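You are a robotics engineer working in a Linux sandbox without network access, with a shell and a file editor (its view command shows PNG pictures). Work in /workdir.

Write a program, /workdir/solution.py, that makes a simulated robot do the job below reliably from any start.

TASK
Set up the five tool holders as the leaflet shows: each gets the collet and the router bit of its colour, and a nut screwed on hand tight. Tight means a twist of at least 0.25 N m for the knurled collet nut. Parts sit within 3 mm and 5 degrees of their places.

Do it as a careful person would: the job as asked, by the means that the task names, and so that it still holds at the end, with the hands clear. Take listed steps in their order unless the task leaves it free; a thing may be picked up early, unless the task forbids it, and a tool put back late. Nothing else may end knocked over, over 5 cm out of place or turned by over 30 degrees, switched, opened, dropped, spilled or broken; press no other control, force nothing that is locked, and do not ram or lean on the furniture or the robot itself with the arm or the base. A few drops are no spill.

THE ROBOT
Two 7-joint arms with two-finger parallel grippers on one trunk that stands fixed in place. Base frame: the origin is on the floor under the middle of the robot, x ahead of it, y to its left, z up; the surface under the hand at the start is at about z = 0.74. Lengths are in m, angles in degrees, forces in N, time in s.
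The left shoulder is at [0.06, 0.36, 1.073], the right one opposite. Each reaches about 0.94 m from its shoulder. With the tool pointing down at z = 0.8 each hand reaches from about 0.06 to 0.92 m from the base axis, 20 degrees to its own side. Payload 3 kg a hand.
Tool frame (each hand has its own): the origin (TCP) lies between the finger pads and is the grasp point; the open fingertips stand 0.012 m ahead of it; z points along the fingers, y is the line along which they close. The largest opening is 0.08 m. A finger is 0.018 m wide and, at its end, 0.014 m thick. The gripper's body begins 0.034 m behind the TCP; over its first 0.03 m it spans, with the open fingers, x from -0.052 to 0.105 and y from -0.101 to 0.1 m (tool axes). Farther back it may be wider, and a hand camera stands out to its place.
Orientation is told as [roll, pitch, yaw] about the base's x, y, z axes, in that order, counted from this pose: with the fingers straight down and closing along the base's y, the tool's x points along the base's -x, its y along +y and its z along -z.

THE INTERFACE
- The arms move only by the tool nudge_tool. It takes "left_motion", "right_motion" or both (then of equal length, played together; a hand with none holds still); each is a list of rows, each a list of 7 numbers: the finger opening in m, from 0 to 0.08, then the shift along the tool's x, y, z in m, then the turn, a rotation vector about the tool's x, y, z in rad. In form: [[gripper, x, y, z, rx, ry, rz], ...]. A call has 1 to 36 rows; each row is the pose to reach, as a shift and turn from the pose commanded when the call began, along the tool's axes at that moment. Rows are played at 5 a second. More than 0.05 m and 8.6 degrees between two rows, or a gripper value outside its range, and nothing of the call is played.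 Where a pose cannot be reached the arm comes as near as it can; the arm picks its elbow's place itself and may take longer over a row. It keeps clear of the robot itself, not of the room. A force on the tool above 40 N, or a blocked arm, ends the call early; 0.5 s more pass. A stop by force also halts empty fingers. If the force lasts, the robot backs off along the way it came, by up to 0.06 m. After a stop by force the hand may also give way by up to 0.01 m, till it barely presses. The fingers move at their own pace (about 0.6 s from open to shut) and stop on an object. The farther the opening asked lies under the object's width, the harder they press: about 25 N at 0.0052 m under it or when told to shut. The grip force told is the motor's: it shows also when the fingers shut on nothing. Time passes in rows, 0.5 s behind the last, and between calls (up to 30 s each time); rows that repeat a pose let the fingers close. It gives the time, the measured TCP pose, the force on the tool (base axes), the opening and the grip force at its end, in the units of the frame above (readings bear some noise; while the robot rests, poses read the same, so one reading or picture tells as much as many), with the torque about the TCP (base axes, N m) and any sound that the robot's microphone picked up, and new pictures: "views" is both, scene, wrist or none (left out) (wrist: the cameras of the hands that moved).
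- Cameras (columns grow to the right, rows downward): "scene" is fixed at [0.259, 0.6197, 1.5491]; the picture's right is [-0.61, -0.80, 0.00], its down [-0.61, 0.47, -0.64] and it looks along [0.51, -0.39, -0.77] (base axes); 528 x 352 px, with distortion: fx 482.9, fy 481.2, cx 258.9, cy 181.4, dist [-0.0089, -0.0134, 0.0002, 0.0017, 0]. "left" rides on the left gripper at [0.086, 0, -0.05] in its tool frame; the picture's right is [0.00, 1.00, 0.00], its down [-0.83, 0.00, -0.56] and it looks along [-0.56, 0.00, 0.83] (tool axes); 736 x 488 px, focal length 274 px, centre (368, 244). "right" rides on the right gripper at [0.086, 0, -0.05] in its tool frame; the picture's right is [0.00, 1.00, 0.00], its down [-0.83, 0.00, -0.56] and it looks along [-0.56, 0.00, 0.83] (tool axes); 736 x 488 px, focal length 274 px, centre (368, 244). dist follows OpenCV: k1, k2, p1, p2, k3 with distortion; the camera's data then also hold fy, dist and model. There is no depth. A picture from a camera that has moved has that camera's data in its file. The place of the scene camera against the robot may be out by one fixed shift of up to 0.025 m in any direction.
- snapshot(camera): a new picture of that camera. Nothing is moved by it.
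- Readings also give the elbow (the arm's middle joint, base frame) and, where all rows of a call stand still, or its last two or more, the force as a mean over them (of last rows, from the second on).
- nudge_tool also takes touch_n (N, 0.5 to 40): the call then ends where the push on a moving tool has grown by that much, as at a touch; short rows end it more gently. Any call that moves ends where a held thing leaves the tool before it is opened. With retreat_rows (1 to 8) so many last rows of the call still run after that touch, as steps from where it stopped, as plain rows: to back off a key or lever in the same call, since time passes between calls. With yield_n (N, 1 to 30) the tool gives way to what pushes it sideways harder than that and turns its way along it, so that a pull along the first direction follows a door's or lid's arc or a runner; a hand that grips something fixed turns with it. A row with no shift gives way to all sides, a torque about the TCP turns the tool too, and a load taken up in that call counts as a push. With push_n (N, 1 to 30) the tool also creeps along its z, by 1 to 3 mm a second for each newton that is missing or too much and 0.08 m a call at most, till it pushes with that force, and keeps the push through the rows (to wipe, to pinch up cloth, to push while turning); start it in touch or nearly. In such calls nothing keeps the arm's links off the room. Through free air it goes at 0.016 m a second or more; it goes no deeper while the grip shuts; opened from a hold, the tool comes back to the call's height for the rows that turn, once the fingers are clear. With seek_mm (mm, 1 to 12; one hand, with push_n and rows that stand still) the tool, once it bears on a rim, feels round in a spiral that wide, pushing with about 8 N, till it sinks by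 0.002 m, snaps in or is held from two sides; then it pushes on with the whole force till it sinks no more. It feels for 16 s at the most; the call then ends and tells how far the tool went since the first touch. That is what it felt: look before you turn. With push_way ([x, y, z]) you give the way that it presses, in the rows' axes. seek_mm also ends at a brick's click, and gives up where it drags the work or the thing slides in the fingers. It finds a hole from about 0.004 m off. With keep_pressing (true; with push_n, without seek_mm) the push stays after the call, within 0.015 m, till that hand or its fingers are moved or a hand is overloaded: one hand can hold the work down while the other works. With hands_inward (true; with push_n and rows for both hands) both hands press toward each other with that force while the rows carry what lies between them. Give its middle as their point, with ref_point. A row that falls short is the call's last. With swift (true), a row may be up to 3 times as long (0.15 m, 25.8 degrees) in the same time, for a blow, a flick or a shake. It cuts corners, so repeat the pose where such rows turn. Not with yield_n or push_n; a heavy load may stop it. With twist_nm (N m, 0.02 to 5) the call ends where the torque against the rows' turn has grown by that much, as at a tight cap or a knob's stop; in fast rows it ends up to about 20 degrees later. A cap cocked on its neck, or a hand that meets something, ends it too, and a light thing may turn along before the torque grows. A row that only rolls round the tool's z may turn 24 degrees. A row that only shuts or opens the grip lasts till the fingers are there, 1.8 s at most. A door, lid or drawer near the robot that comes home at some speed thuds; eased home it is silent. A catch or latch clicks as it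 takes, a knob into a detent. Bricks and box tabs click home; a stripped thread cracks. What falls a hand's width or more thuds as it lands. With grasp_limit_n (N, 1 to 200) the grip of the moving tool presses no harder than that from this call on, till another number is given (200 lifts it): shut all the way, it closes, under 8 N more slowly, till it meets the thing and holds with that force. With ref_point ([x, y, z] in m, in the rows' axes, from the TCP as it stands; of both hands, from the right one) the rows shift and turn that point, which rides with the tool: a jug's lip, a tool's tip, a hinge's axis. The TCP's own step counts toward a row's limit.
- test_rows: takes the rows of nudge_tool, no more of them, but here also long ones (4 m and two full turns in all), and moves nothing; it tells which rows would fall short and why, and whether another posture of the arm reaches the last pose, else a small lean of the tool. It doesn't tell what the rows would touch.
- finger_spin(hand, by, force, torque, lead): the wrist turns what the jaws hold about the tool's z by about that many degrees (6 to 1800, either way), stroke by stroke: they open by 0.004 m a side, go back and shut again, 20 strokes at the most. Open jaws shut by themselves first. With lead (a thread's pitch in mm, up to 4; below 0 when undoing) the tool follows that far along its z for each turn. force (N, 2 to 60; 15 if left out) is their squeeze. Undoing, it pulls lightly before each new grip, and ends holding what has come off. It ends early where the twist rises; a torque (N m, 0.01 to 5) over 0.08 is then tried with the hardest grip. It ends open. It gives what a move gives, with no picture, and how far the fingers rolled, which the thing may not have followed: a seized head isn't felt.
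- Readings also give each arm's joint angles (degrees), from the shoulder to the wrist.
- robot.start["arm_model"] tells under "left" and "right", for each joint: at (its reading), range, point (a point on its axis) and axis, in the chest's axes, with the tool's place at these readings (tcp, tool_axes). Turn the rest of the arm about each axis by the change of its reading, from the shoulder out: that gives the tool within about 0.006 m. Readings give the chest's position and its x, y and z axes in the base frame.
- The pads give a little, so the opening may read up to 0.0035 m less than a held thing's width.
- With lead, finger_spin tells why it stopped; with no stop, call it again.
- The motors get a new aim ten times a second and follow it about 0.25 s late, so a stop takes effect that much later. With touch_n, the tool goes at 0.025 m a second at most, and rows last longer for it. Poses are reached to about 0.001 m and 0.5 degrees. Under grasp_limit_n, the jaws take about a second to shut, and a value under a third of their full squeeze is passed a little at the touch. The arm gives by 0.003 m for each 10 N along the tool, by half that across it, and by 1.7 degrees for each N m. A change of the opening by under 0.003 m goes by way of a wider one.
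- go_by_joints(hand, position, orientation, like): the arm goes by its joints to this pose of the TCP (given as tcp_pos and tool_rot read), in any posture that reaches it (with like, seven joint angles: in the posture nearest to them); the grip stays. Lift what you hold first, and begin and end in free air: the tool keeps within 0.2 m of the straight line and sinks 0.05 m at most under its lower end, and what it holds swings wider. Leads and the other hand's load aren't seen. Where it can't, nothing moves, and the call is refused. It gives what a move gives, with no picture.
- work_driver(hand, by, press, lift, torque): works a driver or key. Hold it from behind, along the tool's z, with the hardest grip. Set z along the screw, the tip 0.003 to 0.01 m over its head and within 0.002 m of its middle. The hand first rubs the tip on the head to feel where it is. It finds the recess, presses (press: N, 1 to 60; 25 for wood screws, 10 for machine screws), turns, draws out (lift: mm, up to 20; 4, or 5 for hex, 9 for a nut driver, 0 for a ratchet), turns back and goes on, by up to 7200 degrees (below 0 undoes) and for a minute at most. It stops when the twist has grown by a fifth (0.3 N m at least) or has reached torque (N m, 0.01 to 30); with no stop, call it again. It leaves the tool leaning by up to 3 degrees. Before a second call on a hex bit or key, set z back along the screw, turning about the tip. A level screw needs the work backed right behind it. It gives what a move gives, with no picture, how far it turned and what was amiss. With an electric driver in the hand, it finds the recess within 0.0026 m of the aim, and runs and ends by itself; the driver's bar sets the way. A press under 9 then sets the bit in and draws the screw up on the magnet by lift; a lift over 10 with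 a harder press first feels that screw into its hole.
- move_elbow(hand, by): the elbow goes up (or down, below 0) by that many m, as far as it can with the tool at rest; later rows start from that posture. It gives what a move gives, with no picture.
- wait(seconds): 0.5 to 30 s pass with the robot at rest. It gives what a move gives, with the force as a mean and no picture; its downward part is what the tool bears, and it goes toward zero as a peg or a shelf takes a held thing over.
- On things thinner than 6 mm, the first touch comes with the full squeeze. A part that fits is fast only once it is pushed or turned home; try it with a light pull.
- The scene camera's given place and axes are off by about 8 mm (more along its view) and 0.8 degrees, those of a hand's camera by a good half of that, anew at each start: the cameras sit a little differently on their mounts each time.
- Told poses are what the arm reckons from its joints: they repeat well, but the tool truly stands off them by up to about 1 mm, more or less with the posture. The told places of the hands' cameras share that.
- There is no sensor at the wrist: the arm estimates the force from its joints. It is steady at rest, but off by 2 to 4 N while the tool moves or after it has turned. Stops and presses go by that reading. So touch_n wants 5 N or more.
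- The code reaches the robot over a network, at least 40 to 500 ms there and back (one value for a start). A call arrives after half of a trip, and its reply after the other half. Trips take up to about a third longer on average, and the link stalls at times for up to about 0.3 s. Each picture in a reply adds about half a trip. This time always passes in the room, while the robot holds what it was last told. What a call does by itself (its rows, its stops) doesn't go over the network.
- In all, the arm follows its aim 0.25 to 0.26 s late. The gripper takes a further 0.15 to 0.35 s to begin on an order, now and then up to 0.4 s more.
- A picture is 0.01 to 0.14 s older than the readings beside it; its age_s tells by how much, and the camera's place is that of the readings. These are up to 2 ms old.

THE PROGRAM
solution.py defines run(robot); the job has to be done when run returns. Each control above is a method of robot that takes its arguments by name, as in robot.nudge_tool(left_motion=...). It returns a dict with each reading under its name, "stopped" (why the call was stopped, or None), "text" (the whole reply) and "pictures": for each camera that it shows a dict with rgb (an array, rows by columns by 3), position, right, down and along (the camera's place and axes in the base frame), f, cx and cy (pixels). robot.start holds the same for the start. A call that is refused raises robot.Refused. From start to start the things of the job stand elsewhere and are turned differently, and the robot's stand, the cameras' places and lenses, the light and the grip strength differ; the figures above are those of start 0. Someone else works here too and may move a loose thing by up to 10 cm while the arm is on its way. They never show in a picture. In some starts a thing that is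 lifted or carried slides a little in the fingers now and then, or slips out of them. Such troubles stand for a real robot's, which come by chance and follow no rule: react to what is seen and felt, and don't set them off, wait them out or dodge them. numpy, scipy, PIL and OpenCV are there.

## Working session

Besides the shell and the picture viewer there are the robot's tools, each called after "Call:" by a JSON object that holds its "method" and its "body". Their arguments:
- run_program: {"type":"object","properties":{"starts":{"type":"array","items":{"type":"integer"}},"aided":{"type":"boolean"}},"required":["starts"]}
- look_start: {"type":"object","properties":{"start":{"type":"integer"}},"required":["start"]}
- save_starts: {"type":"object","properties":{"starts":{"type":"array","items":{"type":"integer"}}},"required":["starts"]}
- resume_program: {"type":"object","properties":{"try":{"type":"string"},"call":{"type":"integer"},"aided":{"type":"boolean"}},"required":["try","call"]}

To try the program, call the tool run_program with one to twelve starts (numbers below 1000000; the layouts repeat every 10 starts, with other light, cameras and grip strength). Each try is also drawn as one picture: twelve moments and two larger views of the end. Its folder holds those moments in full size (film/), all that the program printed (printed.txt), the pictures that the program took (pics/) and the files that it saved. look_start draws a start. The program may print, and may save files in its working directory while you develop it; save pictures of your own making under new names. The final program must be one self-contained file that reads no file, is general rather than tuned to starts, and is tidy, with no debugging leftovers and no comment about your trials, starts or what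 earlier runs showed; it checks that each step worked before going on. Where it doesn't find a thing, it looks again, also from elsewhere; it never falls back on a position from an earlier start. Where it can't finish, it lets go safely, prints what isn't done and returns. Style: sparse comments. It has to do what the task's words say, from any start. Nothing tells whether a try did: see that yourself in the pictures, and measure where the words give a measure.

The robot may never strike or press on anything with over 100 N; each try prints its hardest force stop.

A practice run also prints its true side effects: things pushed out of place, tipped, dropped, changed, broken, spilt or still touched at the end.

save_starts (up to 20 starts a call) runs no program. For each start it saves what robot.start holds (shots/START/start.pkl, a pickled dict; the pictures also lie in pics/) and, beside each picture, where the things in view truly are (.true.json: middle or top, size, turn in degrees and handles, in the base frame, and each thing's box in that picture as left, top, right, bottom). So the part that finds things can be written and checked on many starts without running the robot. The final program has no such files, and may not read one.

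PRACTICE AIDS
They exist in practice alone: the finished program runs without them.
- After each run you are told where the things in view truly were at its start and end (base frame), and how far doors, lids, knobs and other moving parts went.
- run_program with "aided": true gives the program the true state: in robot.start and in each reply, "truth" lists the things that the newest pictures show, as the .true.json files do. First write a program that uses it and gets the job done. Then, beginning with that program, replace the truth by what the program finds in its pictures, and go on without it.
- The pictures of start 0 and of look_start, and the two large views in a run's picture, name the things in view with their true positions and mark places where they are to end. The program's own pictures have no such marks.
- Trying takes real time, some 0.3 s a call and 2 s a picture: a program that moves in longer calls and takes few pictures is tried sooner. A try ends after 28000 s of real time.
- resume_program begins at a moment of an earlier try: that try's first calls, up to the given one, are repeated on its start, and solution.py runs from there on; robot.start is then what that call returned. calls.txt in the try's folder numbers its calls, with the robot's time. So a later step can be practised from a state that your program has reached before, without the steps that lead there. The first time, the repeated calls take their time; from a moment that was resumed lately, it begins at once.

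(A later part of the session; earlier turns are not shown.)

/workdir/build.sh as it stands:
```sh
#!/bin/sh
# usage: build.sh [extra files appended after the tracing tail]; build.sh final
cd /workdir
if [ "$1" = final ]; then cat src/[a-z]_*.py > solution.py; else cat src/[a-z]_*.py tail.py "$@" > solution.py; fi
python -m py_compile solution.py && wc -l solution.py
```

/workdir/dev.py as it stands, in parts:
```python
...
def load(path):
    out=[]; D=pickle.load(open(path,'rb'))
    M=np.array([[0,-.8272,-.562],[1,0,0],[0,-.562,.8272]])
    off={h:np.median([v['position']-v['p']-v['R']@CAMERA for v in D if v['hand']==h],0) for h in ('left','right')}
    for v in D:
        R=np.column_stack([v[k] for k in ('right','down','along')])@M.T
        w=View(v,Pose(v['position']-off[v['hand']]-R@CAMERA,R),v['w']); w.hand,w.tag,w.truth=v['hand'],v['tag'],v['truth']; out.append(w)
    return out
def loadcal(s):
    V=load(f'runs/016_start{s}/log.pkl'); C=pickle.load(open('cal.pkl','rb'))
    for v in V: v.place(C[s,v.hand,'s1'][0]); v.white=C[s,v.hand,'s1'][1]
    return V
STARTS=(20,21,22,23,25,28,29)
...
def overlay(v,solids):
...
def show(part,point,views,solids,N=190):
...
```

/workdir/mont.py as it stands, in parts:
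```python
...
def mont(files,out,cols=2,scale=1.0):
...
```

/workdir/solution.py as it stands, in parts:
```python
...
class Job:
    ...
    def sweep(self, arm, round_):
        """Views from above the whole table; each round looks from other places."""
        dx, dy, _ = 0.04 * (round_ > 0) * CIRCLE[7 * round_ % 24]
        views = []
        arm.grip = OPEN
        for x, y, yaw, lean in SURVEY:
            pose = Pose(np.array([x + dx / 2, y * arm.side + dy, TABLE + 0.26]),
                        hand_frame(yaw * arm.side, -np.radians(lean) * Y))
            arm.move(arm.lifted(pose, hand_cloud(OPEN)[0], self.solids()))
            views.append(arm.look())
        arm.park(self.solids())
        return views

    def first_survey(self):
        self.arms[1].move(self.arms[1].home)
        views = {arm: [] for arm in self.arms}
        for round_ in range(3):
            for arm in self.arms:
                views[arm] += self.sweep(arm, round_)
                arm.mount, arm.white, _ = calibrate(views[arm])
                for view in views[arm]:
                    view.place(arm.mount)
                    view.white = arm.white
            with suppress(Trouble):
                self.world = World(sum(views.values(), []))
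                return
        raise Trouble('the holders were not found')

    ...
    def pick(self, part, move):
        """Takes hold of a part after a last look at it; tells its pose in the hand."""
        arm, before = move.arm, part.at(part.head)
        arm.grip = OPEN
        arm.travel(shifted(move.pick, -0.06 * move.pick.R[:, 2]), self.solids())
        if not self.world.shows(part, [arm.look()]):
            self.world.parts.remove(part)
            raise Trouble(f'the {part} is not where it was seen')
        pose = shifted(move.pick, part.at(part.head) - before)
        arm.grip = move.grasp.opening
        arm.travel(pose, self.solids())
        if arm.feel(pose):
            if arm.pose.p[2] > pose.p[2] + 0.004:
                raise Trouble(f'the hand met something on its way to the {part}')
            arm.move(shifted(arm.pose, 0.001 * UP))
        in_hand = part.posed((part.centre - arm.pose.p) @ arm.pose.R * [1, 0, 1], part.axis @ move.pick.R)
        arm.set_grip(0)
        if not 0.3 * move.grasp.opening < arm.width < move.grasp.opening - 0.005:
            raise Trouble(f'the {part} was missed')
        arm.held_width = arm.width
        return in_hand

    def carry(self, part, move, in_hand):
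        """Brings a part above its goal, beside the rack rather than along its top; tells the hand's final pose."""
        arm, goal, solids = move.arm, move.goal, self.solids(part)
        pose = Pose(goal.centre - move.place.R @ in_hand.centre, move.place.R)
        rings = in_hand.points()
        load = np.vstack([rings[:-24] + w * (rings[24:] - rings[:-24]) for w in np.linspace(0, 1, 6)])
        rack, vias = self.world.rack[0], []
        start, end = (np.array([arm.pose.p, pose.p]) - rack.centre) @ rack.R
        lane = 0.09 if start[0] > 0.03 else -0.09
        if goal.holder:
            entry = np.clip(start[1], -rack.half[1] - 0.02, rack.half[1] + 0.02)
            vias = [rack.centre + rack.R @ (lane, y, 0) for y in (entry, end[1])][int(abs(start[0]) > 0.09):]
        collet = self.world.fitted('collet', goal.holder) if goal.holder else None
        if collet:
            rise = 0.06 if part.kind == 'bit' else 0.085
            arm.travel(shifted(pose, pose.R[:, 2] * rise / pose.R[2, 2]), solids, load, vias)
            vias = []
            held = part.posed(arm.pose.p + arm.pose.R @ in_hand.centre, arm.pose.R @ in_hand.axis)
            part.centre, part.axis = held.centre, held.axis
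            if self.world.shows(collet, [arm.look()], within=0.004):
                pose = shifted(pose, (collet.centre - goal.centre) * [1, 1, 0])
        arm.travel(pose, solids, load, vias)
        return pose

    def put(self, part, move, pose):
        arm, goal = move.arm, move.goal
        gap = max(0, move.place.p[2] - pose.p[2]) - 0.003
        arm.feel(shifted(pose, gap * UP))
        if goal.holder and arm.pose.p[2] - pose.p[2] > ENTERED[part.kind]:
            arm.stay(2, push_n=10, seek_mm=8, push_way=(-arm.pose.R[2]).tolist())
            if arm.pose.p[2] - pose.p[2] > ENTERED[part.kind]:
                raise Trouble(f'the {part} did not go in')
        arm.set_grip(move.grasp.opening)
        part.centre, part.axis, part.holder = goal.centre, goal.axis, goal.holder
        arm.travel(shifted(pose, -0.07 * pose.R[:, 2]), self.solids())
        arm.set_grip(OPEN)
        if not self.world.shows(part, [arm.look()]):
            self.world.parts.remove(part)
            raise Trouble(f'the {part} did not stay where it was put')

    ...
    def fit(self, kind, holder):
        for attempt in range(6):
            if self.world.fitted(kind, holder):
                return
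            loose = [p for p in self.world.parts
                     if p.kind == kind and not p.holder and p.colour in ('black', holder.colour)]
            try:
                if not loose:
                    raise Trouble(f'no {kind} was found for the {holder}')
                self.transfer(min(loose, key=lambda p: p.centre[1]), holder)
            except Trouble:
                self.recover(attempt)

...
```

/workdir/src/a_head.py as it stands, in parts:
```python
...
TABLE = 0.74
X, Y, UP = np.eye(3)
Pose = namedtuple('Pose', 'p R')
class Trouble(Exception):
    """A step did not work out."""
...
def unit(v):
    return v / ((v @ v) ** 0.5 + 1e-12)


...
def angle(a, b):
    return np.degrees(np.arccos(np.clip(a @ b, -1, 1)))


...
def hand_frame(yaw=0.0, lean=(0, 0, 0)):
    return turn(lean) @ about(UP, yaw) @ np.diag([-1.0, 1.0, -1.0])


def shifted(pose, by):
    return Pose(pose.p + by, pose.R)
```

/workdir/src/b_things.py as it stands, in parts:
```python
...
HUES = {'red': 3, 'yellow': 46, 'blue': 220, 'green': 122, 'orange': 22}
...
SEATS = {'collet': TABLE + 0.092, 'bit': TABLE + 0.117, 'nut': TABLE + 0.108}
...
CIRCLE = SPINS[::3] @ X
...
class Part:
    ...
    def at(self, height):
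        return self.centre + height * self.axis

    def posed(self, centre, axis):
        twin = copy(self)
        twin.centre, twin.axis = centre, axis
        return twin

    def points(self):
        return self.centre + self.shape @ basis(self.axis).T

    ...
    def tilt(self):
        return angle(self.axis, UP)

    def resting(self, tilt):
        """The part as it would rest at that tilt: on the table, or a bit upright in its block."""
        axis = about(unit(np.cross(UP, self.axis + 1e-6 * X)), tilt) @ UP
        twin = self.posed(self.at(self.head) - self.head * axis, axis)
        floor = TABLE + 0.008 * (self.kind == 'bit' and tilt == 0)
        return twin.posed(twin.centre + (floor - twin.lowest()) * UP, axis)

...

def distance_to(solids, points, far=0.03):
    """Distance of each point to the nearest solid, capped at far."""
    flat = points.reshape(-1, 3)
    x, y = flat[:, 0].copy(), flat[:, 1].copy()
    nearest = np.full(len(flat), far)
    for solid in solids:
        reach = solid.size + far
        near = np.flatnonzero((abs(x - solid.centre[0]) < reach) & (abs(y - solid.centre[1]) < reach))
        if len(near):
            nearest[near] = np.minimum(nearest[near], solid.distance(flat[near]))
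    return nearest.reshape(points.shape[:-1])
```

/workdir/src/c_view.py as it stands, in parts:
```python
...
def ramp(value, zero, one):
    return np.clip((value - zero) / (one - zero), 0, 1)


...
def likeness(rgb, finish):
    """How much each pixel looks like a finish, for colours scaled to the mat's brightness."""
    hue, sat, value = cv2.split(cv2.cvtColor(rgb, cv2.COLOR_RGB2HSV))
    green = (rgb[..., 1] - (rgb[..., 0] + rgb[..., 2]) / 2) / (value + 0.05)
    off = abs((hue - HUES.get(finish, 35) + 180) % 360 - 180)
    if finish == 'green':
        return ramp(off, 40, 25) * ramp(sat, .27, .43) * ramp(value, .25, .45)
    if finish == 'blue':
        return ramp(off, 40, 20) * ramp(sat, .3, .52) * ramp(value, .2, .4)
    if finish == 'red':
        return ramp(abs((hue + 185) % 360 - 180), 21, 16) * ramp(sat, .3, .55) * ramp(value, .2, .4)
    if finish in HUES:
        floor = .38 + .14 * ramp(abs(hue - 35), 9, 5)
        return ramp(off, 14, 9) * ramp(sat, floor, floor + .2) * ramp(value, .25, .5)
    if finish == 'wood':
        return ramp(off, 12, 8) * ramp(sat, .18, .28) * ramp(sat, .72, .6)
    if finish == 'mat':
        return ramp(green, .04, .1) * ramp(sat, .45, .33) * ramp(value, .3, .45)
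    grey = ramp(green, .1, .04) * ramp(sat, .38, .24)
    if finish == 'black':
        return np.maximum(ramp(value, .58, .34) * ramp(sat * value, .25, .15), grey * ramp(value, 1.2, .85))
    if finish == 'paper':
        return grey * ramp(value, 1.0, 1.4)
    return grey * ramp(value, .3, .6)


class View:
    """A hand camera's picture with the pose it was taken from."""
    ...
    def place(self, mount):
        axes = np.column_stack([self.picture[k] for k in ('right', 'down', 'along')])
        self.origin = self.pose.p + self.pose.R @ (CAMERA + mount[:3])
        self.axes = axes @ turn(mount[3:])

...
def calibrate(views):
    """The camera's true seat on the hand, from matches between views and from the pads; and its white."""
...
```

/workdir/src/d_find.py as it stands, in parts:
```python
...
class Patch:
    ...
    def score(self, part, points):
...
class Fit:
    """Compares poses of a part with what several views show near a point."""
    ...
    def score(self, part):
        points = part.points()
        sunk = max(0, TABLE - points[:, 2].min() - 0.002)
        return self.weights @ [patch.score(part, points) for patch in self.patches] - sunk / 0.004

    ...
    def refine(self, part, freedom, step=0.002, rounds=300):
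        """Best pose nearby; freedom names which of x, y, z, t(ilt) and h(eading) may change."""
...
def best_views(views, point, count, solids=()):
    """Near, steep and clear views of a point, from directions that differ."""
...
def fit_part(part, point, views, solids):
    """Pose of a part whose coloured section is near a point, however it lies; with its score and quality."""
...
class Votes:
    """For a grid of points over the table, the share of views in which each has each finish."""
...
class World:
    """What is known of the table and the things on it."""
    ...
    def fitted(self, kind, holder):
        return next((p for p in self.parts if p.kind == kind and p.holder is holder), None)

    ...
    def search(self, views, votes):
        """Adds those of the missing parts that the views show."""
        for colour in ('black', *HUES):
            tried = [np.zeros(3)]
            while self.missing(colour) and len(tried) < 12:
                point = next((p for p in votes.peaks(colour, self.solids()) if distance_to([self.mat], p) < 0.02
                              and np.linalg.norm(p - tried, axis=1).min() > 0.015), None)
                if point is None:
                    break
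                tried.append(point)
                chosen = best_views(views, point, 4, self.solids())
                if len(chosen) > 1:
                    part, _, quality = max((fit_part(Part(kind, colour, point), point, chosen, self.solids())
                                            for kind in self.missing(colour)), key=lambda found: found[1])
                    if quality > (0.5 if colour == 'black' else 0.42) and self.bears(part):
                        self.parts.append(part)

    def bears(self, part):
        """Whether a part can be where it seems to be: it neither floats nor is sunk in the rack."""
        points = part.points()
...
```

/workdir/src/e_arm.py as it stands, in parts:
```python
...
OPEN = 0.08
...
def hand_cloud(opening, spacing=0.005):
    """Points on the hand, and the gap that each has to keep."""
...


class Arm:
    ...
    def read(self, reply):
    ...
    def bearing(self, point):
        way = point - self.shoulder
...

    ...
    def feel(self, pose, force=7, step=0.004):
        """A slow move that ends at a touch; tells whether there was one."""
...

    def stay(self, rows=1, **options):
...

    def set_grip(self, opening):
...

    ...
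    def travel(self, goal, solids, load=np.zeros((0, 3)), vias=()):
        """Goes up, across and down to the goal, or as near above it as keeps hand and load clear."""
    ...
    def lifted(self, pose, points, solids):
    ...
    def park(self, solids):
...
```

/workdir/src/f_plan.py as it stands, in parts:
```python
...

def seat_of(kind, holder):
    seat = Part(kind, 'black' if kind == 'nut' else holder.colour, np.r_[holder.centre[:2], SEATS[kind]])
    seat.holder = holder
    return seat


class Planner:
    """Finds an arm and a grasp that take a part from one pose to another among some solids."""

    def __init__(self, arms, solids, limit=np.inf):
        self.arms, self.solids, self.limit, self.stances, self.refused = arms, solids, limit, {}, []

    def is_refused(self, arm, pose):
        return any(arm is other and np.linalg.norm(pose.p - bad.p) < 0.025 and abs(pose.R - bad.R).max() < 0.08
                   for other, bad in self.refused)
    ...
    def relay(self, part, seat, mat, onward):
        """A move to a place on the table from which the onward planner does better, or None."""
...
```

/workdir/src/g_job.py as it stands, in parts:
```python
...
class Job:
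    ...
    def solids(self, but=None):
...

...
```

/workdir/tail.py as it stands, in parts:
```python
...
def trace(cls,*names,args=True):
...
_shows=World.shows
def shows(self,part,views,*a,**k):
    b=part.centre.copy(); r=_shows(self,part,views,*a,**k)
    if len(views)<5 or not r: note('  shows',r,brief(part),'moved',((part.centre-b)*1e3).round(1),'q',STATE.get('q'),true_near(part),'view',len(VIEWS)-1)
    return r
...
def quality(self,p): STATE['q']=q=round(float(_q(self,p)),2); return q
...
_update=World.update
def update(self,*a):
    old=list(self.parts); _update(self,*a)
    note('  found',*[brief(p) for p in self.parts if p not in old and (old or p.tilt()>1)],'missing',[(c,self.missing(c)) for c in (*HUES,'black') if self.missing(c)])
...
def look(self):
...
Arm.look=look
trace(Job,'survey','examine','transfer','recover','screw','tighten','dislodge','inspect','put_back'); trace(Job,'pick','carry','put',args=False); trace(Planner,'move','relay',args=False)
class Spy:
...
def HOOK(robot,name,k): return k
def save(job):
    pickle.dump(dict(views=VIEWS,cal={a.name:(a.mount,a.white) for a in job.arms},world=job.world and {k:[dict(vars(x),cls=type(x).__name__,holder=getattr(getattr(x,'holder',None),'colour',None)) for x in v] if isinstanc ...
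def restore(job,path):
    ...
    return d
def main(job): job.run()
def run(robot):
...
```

```bash
cd /workdir; grep -v '^    \.' runs/018_start0/log.txt | cut -c1-200 | tail -n +121; cat >> dev.py <<'E'
def loadstate(run):
    d=pickle.load(open(f'runs/{run}/state.pkl','rb')); V=[]
    for v in d['views']:
        w=View(v,Pose(v['p'],v['R']),v['w']); w.hand,w.truth,w.call=v['hand'],v['truth'],v['call']; w.place(d['cal'][w.hand][0]); w.white=d['cal'][w.hand][1]; V.append(w)
    w=World.__new__(World)
    def mk(x):
        c={'Part':Part}.get(x.pop('cls','Box'),Box); o=c.__new__(c); vars(o).update(x); return o
    for k,v in d['world'].items(): setattr(w,k,[mk(x) for x in v] if k in('holders','rack','others','parts') else mk(v) if k=='mat' else v)
    for p in w.parts: p.holder=next((h for h in w.holders if h.colour==p.holder),None)
    for h in w.holders: h.holder=h
    return V,w
E
cat mont.py
cat > t22.py <<'E'
from dev import *
V,W=loadstate('018_start0')
p=next(p for p in W.parts if str(p)=='blue collet')
cv2.imwrite('v/a1.png',np.vstack([cv2.resize(overlay(V[24],[p]),(760,504)),np.hstack(show(p,p.at(p.head),[V[24],V[23]],W.solids(p)))]))
E
OPENBLAS_NUM_THREADS=1 python t22.py
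```

```text
> put [call 491 clock 1074.1 real 1022]
    492 r {'touch_n': 7} [0.7201, -0.0037, 0.8801] [0.2, 0.0, 30.1] w 0.0207 F [-0.1, -0.6, -1.8] T [0.04, -0.04, 0.04]
  shows True <orange bit [ 0.7197 -0.0039  0.857 ] t0 h0> moved [-1.   0.1  0. ] q 0.91 err [-0.3  0.1  0. ] t0 y27.0 view 156
> transfer <green bit [ 0.6479 -0.1178  0.793 ] t0 h0> <green holder [0.7208 0.078  0.811 ] t0 h0> [call 499 clock 1094.9 real 1032]
> move [call 499 clock 1094.9 real 1032]
< move Move(0.1 left g[0.    0.    0.024][0. 0. 0.] o0.04 pick[ 0.6479 -0.1178  0.817 ][  0.   0. -40.] place[0.7208 0.078  0.882 ][  0.   0. -25.] <green bit [0.7208 0.078  0.857 ] t0 h0>) 1s
> pick [call 501 clock 1094.9 real 1033]
  shows True <green bit [ 0.6489 -0.1191  0.793 ] t0 h0> moved [ 1.  -1.4  0. ] q 0.82 err [ 1.9 -1.1  0. ] t0 y-33.0 view 157
    507 l {'touch_n': 7} [0.6486, -0.1188, 0.8165] [-0.1, 0.0, -39.9] w 0.0397 F [-0.1, 1.1, -0.7] T [-0.13, -0.06, 0.12]
< pick <green bit [-0.0004 -0.      0.0235] t180 h0> 7s
> carry [call 508 clock 1113.0 real 1040]
  shows True <green collet [0.7209 0.0777 0.832 ] t0 h0> moved [-0.5  0.2  0. ] q 0.65 err [ 0.9 -0.3  0. ] t0 y122.0 view 158
< carry [0.7205 0.0779 0.8805][  0.   0. -25.] 6s
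> put [call 512 clock 1122.5 real 1046]
    513 l {'touch_n': 7} [0.7207, 0.0774, 0.8816] [0.2, 0.2, -25.1] w 0.0173 F [-2.4, 2.7, 3.8] T [-0.16, -0.11, 0.25]
  shows True <green bit [0.7193 0.0782 0.857 ] t0 h0> moved [-1.5  0.2  0. ] q 0.84 err [0.3 0.2 0. ] t0 y-17.0 view 159
> transfer <blue bit [ 0.6036 -0.115   0.793 ] t0 h0> <blue holder [0.7209 0.16   0.811 ] t0 h0> [call 520 clock 1142.5 real 1055]
> move [call 520 clock 1142.5 real 1055]
< move Move(0.1 left g[0.    0.    0.024][0. 0. 0.] o0.039 pick[ 0.6036 -0.115   0.817 ][  0.   0. -40.] place[0.7209 0.16   0.882 ][  0.   0. -15.] <blue bit [0.7209 0.16   0.857 ] t0 h0>) 1s
> pick [call 522 clock 1142.5 real 1056]
  shows True <blue bit [ 0.6054 -0.1169  0.793 ] t0 h0> moved [ 1.8 -1.9  0. ] q 0.71 err [ 2.4 -1.9  0. ] t0 y-83.0 view 160
    528 l {'touch_n': 7} [0.6055, -0.1171, 0.8169] [0.0, 0.0, -39.7] w 0.039 F [-1.0, -1.3, 0.3] T [0.12, -0.11, -0.05]
< pick <blue bit [0.0002 0.     0.0239] t180 h0> 8s
> carry [call 529 clock 1160.7 real 1063]
< carry [0.7211 0.16   0.8809][  0.   0. -15.] 6s
> put [call 531 clock 1168.5 real 1070]
    532 l {'touch_n': 7} [0.7217, 0.1595, 0.8807] [-0.1, 0.3, -14.9] w 0.0182 F [0.1, -0.3, 3.5] T [0.0, 0.12, 0.07]
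  shows True <blue bit [0.7201 0.1601 0.857 ] t0 h0> moved [-0.8  0.1  0. ] q 0.77 err [2.1 0.1 0. ] t0 y-59.0 view 161
> transfer <yellow bit [ 0.7352 -0.1218  0.793 ] t0 h0> <yellow holder [0.721 0.242 0.811] t0 h0> [call 539 clock 1186.6 real 1080]
> move [call 539 clock 1186.6 real 1080]
< move Move(0.9 left g[0.    0.    0.024][  0. -15.   0.] o0.034 pick[ 0.7352 -0.1218  0.817 ][ -0. -15. -35.] place[0.721 0.242 0.882][ -0. -15. -10.] <yellow bit [0.721 0.242 0.857] t0 h0>) 1s
> pick [call 541 clock 1186.6 real 1081]
  shows True <yellow bit [ 0.7358 -0.1232  0.793 ] t0 h0> moved [ 0.6 -1.4  0. ] q 0.86 err [ 0.8 -0.2  0. ] t0 y-133.0 view 162
    547 l {'touch_n': 7} [0.7359, -0.1226, 0.8172] [-0.2, -15.1, -34.9] w 0.0336 F [-1.2, -0.5, 0.5] T [0.03, -0.15, -0.01]
< pick <yellow bit [ 0.006  -0.      0.0234] t165 h180> 9s
> carry [call 548 clock 1206.4 real 1089]
  shows True <yellow collet [0.721  0.2421 0.832 ] t0 h0> moved [0.2 0.3 0. ] q 0.94 err [1.  0.1 0. ] t0 y-115.0 view 163
< carry [0.7207 0.2421 0.8812][ -0. -15. -10.] 10s
> put [call 552 clock 1219.1 real 1099]
    553 l {'touch_n': 7} [0.7213, 0.2422, 0.8813] [0.1, -14.8, -10.2] w 0.0135 F [-1.6, 1.5, 4.0] T [-0.11, 0.04, 0.16]
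  shows True <yellow bit [0.7194 0.2421 0.857 ] t0 h0> moved [-1.6  0.1  0. ] q 0.88 err [-0.6  0.1  0. ] t0 y-109.0 view 164
> transfer <red bit [ 0.6916 -0.1199  0.793 ] t0 h0> <red holder [0.7211 0.324  0.811 ] t0 h0> [call 560 clock 1237.3 real 1109]
> move [call 560 clock 1237.3 real 1109]
< move Move(0.2 left g[0.    0.    0.024][ 0. -5.  0.] o0.032 pick[ 0.6916 -0.1199  0.817 ][ -0.  -5. -45.] place[0.7211 0.324  0.882 ][ 0. -5. -5.] <red bit [0.7211 0.324  0.857 ] t0 h0>) 1s
> pick [call 562 clock 1237.3 real 1110]
  shows True <red bit [ 0.6926 -0.1216  0.793 ] t0 h0> moved [ 1.  -1.7  0. ] q 0.79 err [ 1.6 -1.6  0. ] t0 y177.0 view 165
    568 l {'touch_n': 7} [0.693, -0.1212, 0.8165] [0.0, -4.7, -44.9] w 0.0321 F [-1.4, -1.2, 0.9] T [0.19, -0.18, 0.1]
< pick <red bit [ 0.002  -0.      0.0234] t175 h180> 9s
> carry [call 569 clock 1256.8 real 1118]
  shows True <red collet [0.7209 0.3236 0.832 ] t0 h0> moved [-0.1 -0.2  0. ] q 0.86 err [ 0.9 -0.4  0. ] t0 y-50.0 view 166
< carry [0.7208 0.3236 0.8805][ 0. -5. -5.] 12s
> put [call 574 clock 1270.7 real 1130]
    575 l {'touch_n': 7} [0.7209, 0.3235, 0.8807] [0.1, -5.2, -5.0] w 0.0112 F [2.0, -0.2, 2.0] T [-0.17, -0.08, -0.08]
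  shows True <red bit [0.7194 0.3238 0.857 ] t0 h0> moved [-1.7 -0.2  0. ] q 0.83 err [-0.6 -0.2  0. ] t0 y-143.0 view 167
END real 1139 clock 1288.0 calls 582
import sys,cv2,numpy as np
def mont(files,out,cols=2,scale=1.0):
    ims=[cv2.imread(f) if isinstance(f,str) else f for f in files]
    H=max(i.shape[0] for i in ims);W=max(i.shape[1] for i in ims)
    o=[]
    for f,i in zip(files,ims):
        c=np.zeros((H,W,3),np.uint8);c[:i.shape[0],:i.shape[1]]=i
        c=cv2.resize(c,None,fx=scale,fy=scale,interpolation=cv2.INTER_AREA if scale<1 else cv2.INTER_CUBIC)
        if isinstance(f,str): cv2.putText(c,f.split('/')[-1][:-4],(3,14),0,0.45,(0,255,255),1)
        o.append(c)
    while len(o)%cols:o.append(np.zeros_like(o[0]))
    cv2.imwrite(out,np.vstack([np.hstack(o[i:i+cols]) for i in range(0,len(o),cols)]))
if __name__=='__main__':
    mont(sys.argv[4:],sys.argv[1],int(sys.argv[2]),float(sys.argv[3]))
```

View /workdir/v/a1.png

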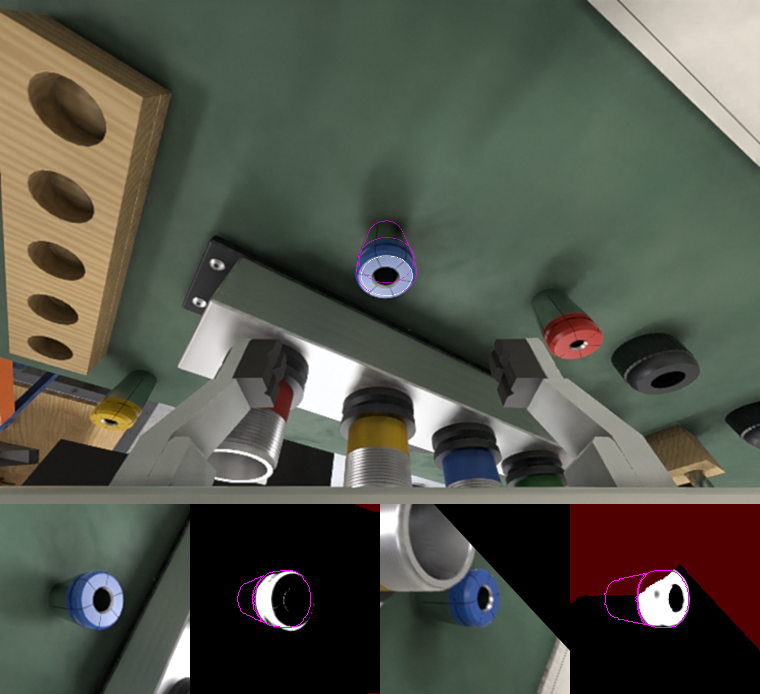

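```bash
cd /workdir; cat > t23.py <<'E'
from dev import *
ims=[];Q={}
def go(V,W,tag):
    for i,v in enumerate(V):
        for p in W.parts:
            if p.tilt()>1: continue
            pt=p.at(p.head)
            if not any(t['name'].endswith(p.kind) and np.linalg.norm(t['centre']-p.centre)<.004 for t in v.truth): continue
            if np.linalg.norm(v.origin-pt)<.38 and unit(v.origin-pt)[2]>.7 and best_views([v],pt,1,W.solids(p)):
                f=Fit(p,pt,[v],W.solids(p)); r=f.refine(p,'xy',rounds=40); q=f.quality(r); Q.setdefault(str(p),[]).append(q)
                if q<.55: ims.append((q,str(p),tag,i,np.hstack(show(r,pt,[v],W.solids(p),100))))
for s in STARTS:
    W=pickle.load(open(f'w/w{s}_1.pkl','rb')); go([v for v in loadcal(s) if v.tag in('s1','pre')],W,s)
for k,q in sorted(Q.items()): print(k,len(q),np.percentile(q,[0,5,20,50]).round(2))
ims.sort(key=lambda x:x[0]); print([(round(float(x[0]),2),*x[1:4]) for x in ims[:30]])
if ims: mont([x[-1] for x in ims[:30]],'v/a2.png',5)
E
OPENBLAS_NUM_THREADS=1 python t23.py
```

```text
black nut 152 [0.32 0.52 0.79 0.87]
blue bit 46 [0.57 0.62 0.64 0.7 ]
blue collet 26 [0.5  0.61 0.77 0.81]
green bit 53 [0.28 0.42 0.69 0.72]
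green collet 15 [0.54 0.59 0.64 0.68]
orange bit 31 [0.62 0.74 0.81 0.85]
orange collet 28 [0.39 0.66 0.71 0.73]
red bit 37 [0.59 0.6  0.63 0.69]
red collet 28 [0.22 0.78 0.84 0.88]
yellow bit 35 [0.69 0.74 0.78 0.81]
yellow collet 28 [0.36 0.58 0.83 0.86]
[(0.22, 'red collet', 23, 8), (0.28, 'green bit', 21, 19), (0.3, 'green bit', 29, 19), (0.32, 'black nut', 20, 6), (0.33, 'black nut', 28, 20), (0.35, 'green bit', 20, 19), (0.36, 'yellow collet', 22, 6), (0.39, 'orange collet', 28, 5), (0.39, 'black nut', 29, 5), (0.46, 'green bit', 25, 19), (0.47, 'black nut', 22, 5), (0.48, 'black nut', 28, 11), (0.49, 'black nut', 20, 5), (0.49, 'black nut', 25, 5), (0.5, 'blue collet', 23, 6), (0.51, 'black nut', 22, 18), (0.53, 'black nut', 21, 25), (0.54, 'black nut', 28, 18), (0.54, 'yellow collet', 22, 4), (0.54, 'green collet', 25, 9)]
```

View /workdir/v/a2.png

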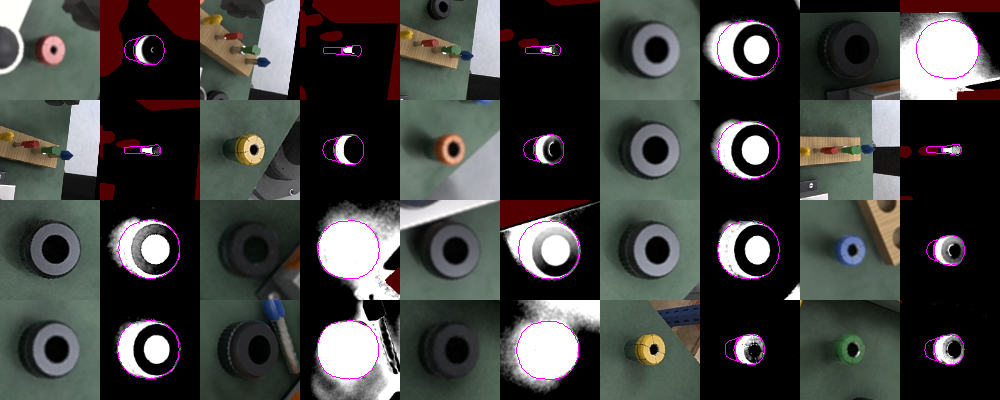

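```bash
cd /workdir; python - <<'E'
s=open('src/c_view.py').read()
old=s[s.index("    if finish == 'green':"):s.index("    if finish == 'wood':")]
new="""    vivid = sat * np.maximum(1, value / 1.5)  # glare pales a colour but leaves its chroma
    if finish == 'green':
        return ramp(off, 40, 25) * ramp(vivid, .27, .43) * ramp(value, .25, .45)
    if finish == 'blue':
        return ramp(off, 40, 20) * ramp(vivid, .3, .52) * ramp(value, .2, .4)
    if finish == 'red':
        return ramp(abs((hue + 185) % 360 - 180), 21, 16) * ramp(vivid, .3, .55) * ramp(value, .2, .4)
    if finish in HUES:
        floor = .38 + .14 * ramp(abs(hue - 35), 9, 5) - .14 * ramp(abs(hue - 35), 6, 10) * ramp(value, 1.6, 2.4)
        return ramp(off, 14, 9) * ramp(sat, floor, floor + .2) * ramp(value, .25, .5)
"""
s=s.replace(old,new)
open('src/c_view.py','w').write(s)
E
cat t16.py; OPENBLAS_NUM_THREADS=1 python t23.py
```

```text
from dev import *
for s in map(int,sys.argv[1:]):
    A=loadcal(s); V=[v for v in A if v.tag=='s1']; t0=time.time()
    W=World(V); print('==',s,round(time.time()-t0)); compare(W.parts,truths(V)); blocks(W,V); pickle.dump(W,open(f'/tmp/w{s}_1.pkl','wb'))
    V=[v for v in A if v.tag=='s2']; t0=time.time(); W.update(V,Votes(V)); print('--',round(time.time()-t0)); compare(W.parts,truths(V)); blocks(W,V); pickle.dump(W,open(f'/tmp/w{s}_2.pkl','wb'))
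black nut 152 [0.32 0.52 0.79 0.87]
blue bit 46 [0.57 0.62 0.65 0.7 ]
blue collet 26 [0.67 0.72 0.78 0.81]
green bit 53 [0.28 0.42 0.69 0.72]
green collet 15 [0.54 0.59 0.64 0.68]
orange bit 31 [0.77 0.79 0.82 0.87]
orange collet 28 [0.57 0.66 0.72 0.74]
red bit 37 [0.59 0.61 0.64 0.69]
red collet 28 [0.48 0.83 0.86 0.88]
yellow bit 35 [0.69 0.75 0.78 0.81]
yellow collet 28 [0.36 0.66 0.84 0.86]
[(0.28, 'green bit', 21, 19), (0.3, 'green bit', 29, 19), (0.32, 'black nut', 20, 6), (0.33, 'black nut', 28, 20), (0.35, 'green bit', 20, 19), (0.36, 'yellow collet', 22, 6), (0.39, 'black nut', 29, 5), (0.46, 'green bit', 25, 19), (0.47, 'black nut', 22, 5), (0.48, 'black nut', 28, 11), (0.48, 'red collet', 23, 8), (0.49, 'black nut', 20, 5), (0.49, 'black nut', 25, 5), (0.51, 'black nut', 22, 18), (0.53, 'black nut', 21, 25), (0.54, 'black nut', 28, 18), (0.54, 'green collet', 25, 9)]
```

```bash
cd /workdir; cat > src/g_job.py <<'E'


# The job

# x, y towards the arm's own side, yaw, outward lean
SURVEY = [(.60, .55, 0, 0), (.62, .30, 0, -15), (.60, .05, 0, 0), (.70, .10, 60, 0), (.72, .45, 85, 0),
          (.70, .15, -80, 0), (.75, .58, -90, 0), (.82, .55, -165, 20), (.82, .30, -180, 20), (.80, .08, -180, 20)]
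ENTERED = {'collet': 0.016, 'bit': 0.024, 'nut': 0.01}


class Job:
    def __init__(self, robot):
        self.arms, self.world, self.rounds = [Arm(robot, 'left'), Arm(robot, 'right')], None, 0

    def solids(self, but=None):
        return self.world.solids(but) if self.world else []

    def use(self, arm):
        """Only one arm is over the work at a time."""
        for other in self.arms:
            if other is not arm and np.linalg.norm(other.pose.p - other.home.p) > 0.01:
                other.park(self.solids())
        return arm

    def nearest_arm(self, point):
        return self.use(min(self.arms, key=lambda arm: np.linalg.norm(arm.shoulder - point)))

    def sweep(self, arm):
        """Views from above the whole table; each round looks from other places."""
        dx, dy, _ = 0.04 * (self.rounds > 0) * CIRCLE[7 * self.rounds % 24]
        views = []
        self.use(arm).grip = OPEN
        for x, y, yaw, lean in SURVEY:
            pose = Pose(np.array([x + dx / 2, y * arm.side + dy, TABLE + 0.26]),
                        hand_frame(yaw * arm.side, -np.radians(lean) * Y))
            arm.move(arm.lifted(pose, hand_cloud(OPEN)[0], self.solids()))
            views.append(arm.look())
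        self.use(None)
        return views

    def first_survey(self):
        views = {arm: [] for arm in self.arms}
        for self.rounds in range(3):
            for arm in self.arms:
                views[arm] += self.sweep(arm)
                arm.mount, arm.white, _ = calibrate(views[arm])
                for view in views[arm]:
                    view.place(arm.mount)
                    view.white = arm.white
            with suppress(Trouble):
                self.world = World(sum(views.values(), []))
                return
        raise Trouble('the holders were not found')

    def survey(self):
        self.use(None)
        self.rounds += 1
        views = [view for arm in self.arms for view in self.sweep(arm)]
        self.world.update(views, Votes(views))

    def examine(self, part):
        """Close views from all round tell just how a part lies."""
        point, views = part.at(part.head), []
        arm = self.nearest_arm(point)
        arm.grip = OPEN
        for twist in (80, 0, -90, -175):
            R = hand_frame(arm.bearing(point) + twist * arm.side)
            arm.travel(Pose(point + 0.09 * UP - 0.02 * R[:, 0], R), self.solids())
            views.append(arm.look())
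        self.world.refit(part, views)

    def confirm(self, arm, part):
        """Whether a part is where it is thought to be; in doubt, the hand looks again from elsewhere."""
        before = copy(part)
        if self.world.shows(part, [arm.look()]):
            return True
        self.examine(part)
        return np.linalg.norm(part.centre - before.centre) < 0.005 and angle(part.axis, before.axis) < 10

    def pick(self, part, move):
        """Takes hold of a part after a last look at it; tells its pose in the hand."""
        arm, before = self.use(move.arm), part.at(part.head)
        arm.grip = OPEN
        arm.travel(shifted(move.pick, -0.06 * move.pick.R[:, 2]), self.solids())
        if not self.confirm(arm, part):
            return None
        pose = shifted(move.pick, part.at(part.head) - before)
        self.use(arm).grip = move.grasp.opening
        arm.travel(pose, self.solids())
        if arm.feel(pose):
            if arm.pose.p[2] > pose.p[2] + 0.004:
                raise Trouble(f'the hand met something on its way to the {part}')
            arm.move(shifted(arm.pose, 0.001 * UP))
        in_hand = part.posed((part.centre - arm.pose.p) @ arm.pose.R * [1, 0, 1], part.axis @ move.pick.R)
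        arm.set_grip(0)
        if not 0.3 * move.grasp.opening < arm.width < move.grasp.opening - 0.005:
            raise Trouble(f'the {part} was missed')
        arm.held_width = arm.width
        self.world.parts.remove(part)
        return in_hand

    def carry(self, move, in_hand):
        """Brings a part above its goal, beside the rack rather than along its top; tells the hand's final pose."""
        arm, goal, solids = move.arm, move.goal, self.solids()
        pose = Pose(goal.centre - move.place.R @ in_hand.centre, move.place.R)
        rings = in_hand.points()
        load = np.vstack([rings[:-24] + w * (rings[24:] - rings[:-24]) for w in np.linspace(0, 1, 6)])
        rack, vias = self.world.rack[0], []
        start, end = (np.array([arm.pose.p, pose.p]) - rack.centre) @ rack.R
        lane = 0.09 if start[0] > 0.03 else -0.09
        if goal.holder:
            entry = np.clip(start[1], -rack.half[1] - 0.02, rack.half[1] + 0.02)
            vias = [rack.centre + rack.R @ (lane, y, 0) for y in (entry, end[1])][int(abs(start[0]) > 0.09):]
        arm.travel(pose, solids, load, vias)
        return pose

    def put(self, move, pose):
        arm, part = move.arm, move.goal
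        gap = max(0, move.place.p[2] - pose.p[2]) - 0.003
        arm.feel(shifted(pose, gap * UP))
        if part.holder and arm.pose.p[2] - pose.p[2] > ENTERED[part.kind]:
            arm.stay(2, push_n=10, seek_mm=8, push_way=(-arm.pose.R[2]).tolist())
            if arm.pose.p[2] - pose.p[2] > ENTERED[part.kind]:
                raise Trouble(f'the {part} did not go in')
        arm.set_grip(move.grasp.opening)
        self.world.parts.append(part)
        arm.travel(shifted(pose, -0.07 * pose.R[:, 2]), self.solids())
        arm.set_grip(OPEN)
        self.confirm(arm, part)

    def transfer(self, part, move):
        if in_hand := self.pick(part, move):
            self.put(move, self.carry(move, in_hand))

    def recover(self):
        for arm in self.arms:
            arm.set_grip(min(OPEN, max(arm.grip, arm.width + 0.01)))
        self.survey()

    def fit(self, kind, holder):
        for attempt in range(4):
            if self.world.fitted(kind, holder):
                return
            loose = [p for p in self.world.parts
                     if p.kind == kind and not p.holder and p.colour in ('black', holder.colour)]
            try:
                if not loose:
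                    raise Trouble(f'no {kind} was found for the {holder}')
                part = min(loose, key=lambda p: p.centre[1])
                if part.tilt() > 1 or abs(part.resting(0).centre - part.centre).max() > 0.005:
                    self.examine(part)
                planner, seat = Planner(self.arms, self.solids(part)), seat_of(part.kind, holder)
                move = planner.move(part, seat) or planner.relay(part, seat, self.world.mat, planner)
                if not move:
                    self.world.parts.remove(part)
                    continue
                self.transfer(part, move)
            except Trouble:
                self.recover()

    def run(self):
        self.first_survey()
        for kind in ('collet', 'bit', 'nut'):
            for holder in self.world.holders:
                self.fit(kind, holder)


def run(robot):
    Job(robot).run()
E
python - <<'E'
s=open('src/d_find.py').read()
old=s[s.index("    def shows(self"):s.index("    def update(self")]
new='''    def shows(self, part, views):
        """Whether the part is still where it was; the place of a loose one is brought up to date."""
        views = best_views(views, part.at(part.head), 4, self.rack)
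        if not views:
            return False
        fit = Fit(part, part.at(part.head), views, self.solids(part))
        found = fit.refine(part, 'xy')
        if fit.quality(found) < 0.4 or np.linalg.norm(found.centre - part.centre) > 0.004:
            return False
        if part.kind == 'nut' and fit.score(found) < fit.score(found.posed(found.centre, -found.axis)):
            return False
        if not part.holder:
            part.centre = (part.centre + found.centre) / 2
        return True

    def refit(self, part, views):
        self.parts.remove(part)
        found, _, quality = fit_part(part, part.at(part.head), views, self.solids())
        if quality < 0.42:
            raise Trouble(f'the {part} is not where it was thought to be')
        part.centre, part.axis = found.centre, found.axis
        self.add(part)

    def add(self, part):
        """Takes note of a part, and of whether it sits in its place."""
        part.holder = None
        for holder in self.holders:
            seat = seat_of(part.kind, holder)
            if part.is_like(seat) and self.next_for(holder) in (part.kind, None):
                part.centre, part.axis, part.holder = seat.centre, seat.axis, holder
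        self.parts.append(part)

    def next_for(self, holder):
        return next((kind for kind in SEATS if not self.fitted(kind, holder)), None)

'''
s=s.replace(old,new).replace("""self.bears(part):
                        self.parts.append(part)""","""self.bears(part):
                        self.add(part)""")
open('src/d_find.py','w').write(s)
s=open('src/f_plan.py').read()
old=s[s.index("def seat_of"):s.index("class Planner")]
open('src/f_plan.py','w').write(s.replace(old,''))
s=open('src/b_things.py').read()
s=s.replace("def distance_to(",old+"def distance_to(")
s=s.replace("    def resting(self","""    def is_like(self, other):
        return np.linalg.norm(self.centre - other.centre) < 0.005 and angle(self.axis, other.axis) < 10

    def resting(self""")
open('src/b_things.py','w').write(s)
s=open('src/g_job.py').read()
s=s.replace("np.linalg.norm(part.centre - before.centre) < 0.005 and angle(part.axis, before.axis) < 10","part.is_like(before)")
open('src/g_job.py','w').write(s)
s=open('tail.py').read()
s=s.replace("trace(Job,'survey','examine','transfer',","trace(Job,'survey','examine','fit',").replace("l[:220]","l[:90]")
s=s.replace("def save(job):","def save(job,name='state.pkl',views=VIEWS):").replace("dict(views=VIEWS,cal","dict(views=views,cal").replace("open('state.pkl','wb')","open(name,'wb')")
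s=s.replace("def main(job)","""_fit=Job.fit
def fit(self,*a): save(self,f'state{STATE["n"]}.pkl',[]); return _fit(self,*a)
Job.fit=fit
def main(job)""")
open('tail.py','w').write(s)
E
./build.sh
cat > lg.sh <<'E'
#!/bin/sh
grep -v '^    \.\|^> move\|^> pick\|^> carry\|^> put\|^< carry\|^< pick' /workdir/runs/$1/log.txt | sed 's/ t0 h0//g; s/  */ /g; s/stopped in row.*as much as was asked.*/TOUCH/; s/{.touch_n.: \([0-9]*\)}/t\1/; s/holder \[[^]]*\]/holder/' | cut -c1-${2:-200}
E
chmod +x lg.sh
```

```text
1266 solution.py
```

Call:
{"method": "run_program", "body": {"starts": [5,2], "aided": true}}

```text
start 5: the program ran to its end; ended at 1213 s after 1520 calls; force stops 0; side effects: none; picture: runs/019_start5/film.png
truly, at the start (base frame, m): collet middle [0.615, 0.224, 0.76], turned 14.0 degrees; spiral router bit middle [0.703, -0.078, 0.793], turned -180.0 degrees; collet middle [0.788, 0.202, 0.76], turned -42.0 degrees; ball nose router bit middle [0.747, -0.078, 0.793], turned -130.0 degrees; collet middle [0.892, 0.167, 0.76], turned 153.0 degrees; pointed router bit middle [0.615, -0.079, 0.793], turned -80.0 degrees; collet middle [0.819, 0.283, 0.76], turned 96.0 degrees; dovetail router bit middle [0.659, -0.078, 0.793], turned -30.0 degrees; collet middle [0.691, 0.615, 0.76], turned 70.0 degrees; straight router bit middle [0.791, -0.077, 0.793], turned 20.0 degrees; knurled collet nut middle [0.89, 0.335, 0.753], turned -27.0 degrees; knurled collet nut middle [0.824, 0.083, 0.753], turned 158.0 degrees; knurled collet nut middle [0.611, -0.223, 0.753], turned 172.0 degrees; knurled collet nut middle [0.759, -0.172, 0.753], turned -103.0 degrees; knurled collet nut middle [0.582, 0.12, 0.753], turned -58.0 degrees; router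 bit block middle [0.703, -0.078, 0.757], turned -90.0 degrees
truly, at the end (base frame, m): collet middle [0.719, 0.373, 0.832], turned 29.0 degrees; spiral router bit middle [0.72, 0.373, 0.857], turned -145.0 degrees; collet middle [0.72, 0.292, 0.832], turned 138.0 degrees; ball nose router bit middle [0.72, 0.292, 0.857], turned -106.0 degrees; collet middle [0.72, 0.21, 0.832], turned 141.0 degrees; pointed router bit middle [0.72, 0.21, 0.857], turned -54.0 degrees; dovetail router bit middle [0.719, 0.129, 0.857], turned -19.0 degrees; straight router bit middle [0.72, 0.046, 0.857], turned 30.0 degrees; knurled collet nut middle [0.72, 0.292, 0.848], turned -17.0 degrees; knurled collet nut middle [0.72, 0.374, 0.848], turned -11.0 degrees; knurled collet nut middle [0.72, 0.046, 0.848], turned -172.0 degrees; knurled collet nut middle [0.72, 0.128, 0.848], turned -79.0 degrees; knurled collet nut middle [0.72, 0.21, 0.848], turned -48.0 degrees; collet block middle [0.7, 0.505, 0.75], turned -90.0 degrees; short purlin middle [0.66, -0.515, 0.75], turned 0.0 degrees; short purlin middle [0.66, -0.46, 0.75], turned 0.0 degrees

start 2: the program ran to its end; ended at 797 s after 429 calls; force stops 0; side effects: none; picture: runs/019_start2/film.png
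truly, at the start (base frame, m): collet middle [0.8, 0.229, 0.76], turned -46.0 degrees; spiral router bit middle [0.728, -0.201, 0.793], turned -171.0 degrees; collet middle [0.577, 0.519, 0.76], turned 22.0 degrees; ball nose router bit middle [0.772, -0.194, 0.793], turned -121.0 degrees; collet middle [0.574, 0.243, 0.76], turned -121.0 degrees; pointed router bit middle [0.641, -0.215, 0.793], turned -71.0 degrees; collet middle [0.839, 0.326, 0.76], turned -91.0 degrees; dovetail router bit middle [0.685, -0.208, 0.793], turned -21.0 degrees; collet middle [0.641, 0.247, 0.76], turned -118.0 degrees; straight router bit middle [0.815, -0.187, 0.793], turned 29.0 degrees; knurled collet nut middle [0.567, 0.336, 0.753], turned -178.0 degrees; knurled collet nut middle [0.624, 0.167, 0.753], turned 112.0 degrees; knurled collet nut middle [0.745, -0.381, 0.753], turned 118.0 degrees; knurled collet nut middle [0.612, -0.009, 0.753], turned -95.0 degrees; knurled collet nut middle [0.537, 0.009, 0.753], turned 19.0 degrees; collet block middle [0.7, 0.405, 0.75], turned -90.0 degrees
truly, at the end (base frame, m): collet middle [0.721, 0.274, 0.832], turned 116.0 degrees; spiral router bit middle [0.721, 0.274, 0.857], turned -131.0 degrees; collet middle [0.72, 0.192, 0.832], turned -7.0 degrees; ball nose router bit middle [0.721, 0.192, 0.857], turned -96.0 degrees; pointed router bit middle [0.72, 0.11, 0.857], turned -50.0 degrees; dovetail router bit middle [0.72, 0.027, 0.857], turned -6.0 degrees; straight router bit middle [0.72, -0.054, 0.857], turned 39.0 degrees; knurled collet nut middle [0.72, 0.274, 0.848], turned 157.0 degrees; knurled collet nut middle [0.72, 0.192, 0.848], turned 97.0 degrees; knurled collet nut middle [0.72, -0.054, 0.848],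 turned 148.0 degrees; knurled collet nut middle [0.72, 0.028, 0.848], turned -95.0 degrees; knurled collet nut middle [0.72, 0.11, 0.848], turned 13.0 degrees; collet block middle [0.7, 0.405, 0.75], turned -90.0 degrees; leaflet middle [1.003, 0.156, 0.873], turned -87.0 degrees; short purlin middle [0.66, -0.56, 0.75], turned 0.0 degrees; short purlin middle [0.66, -0.615, 0.75], turned 0.0 degrees
```

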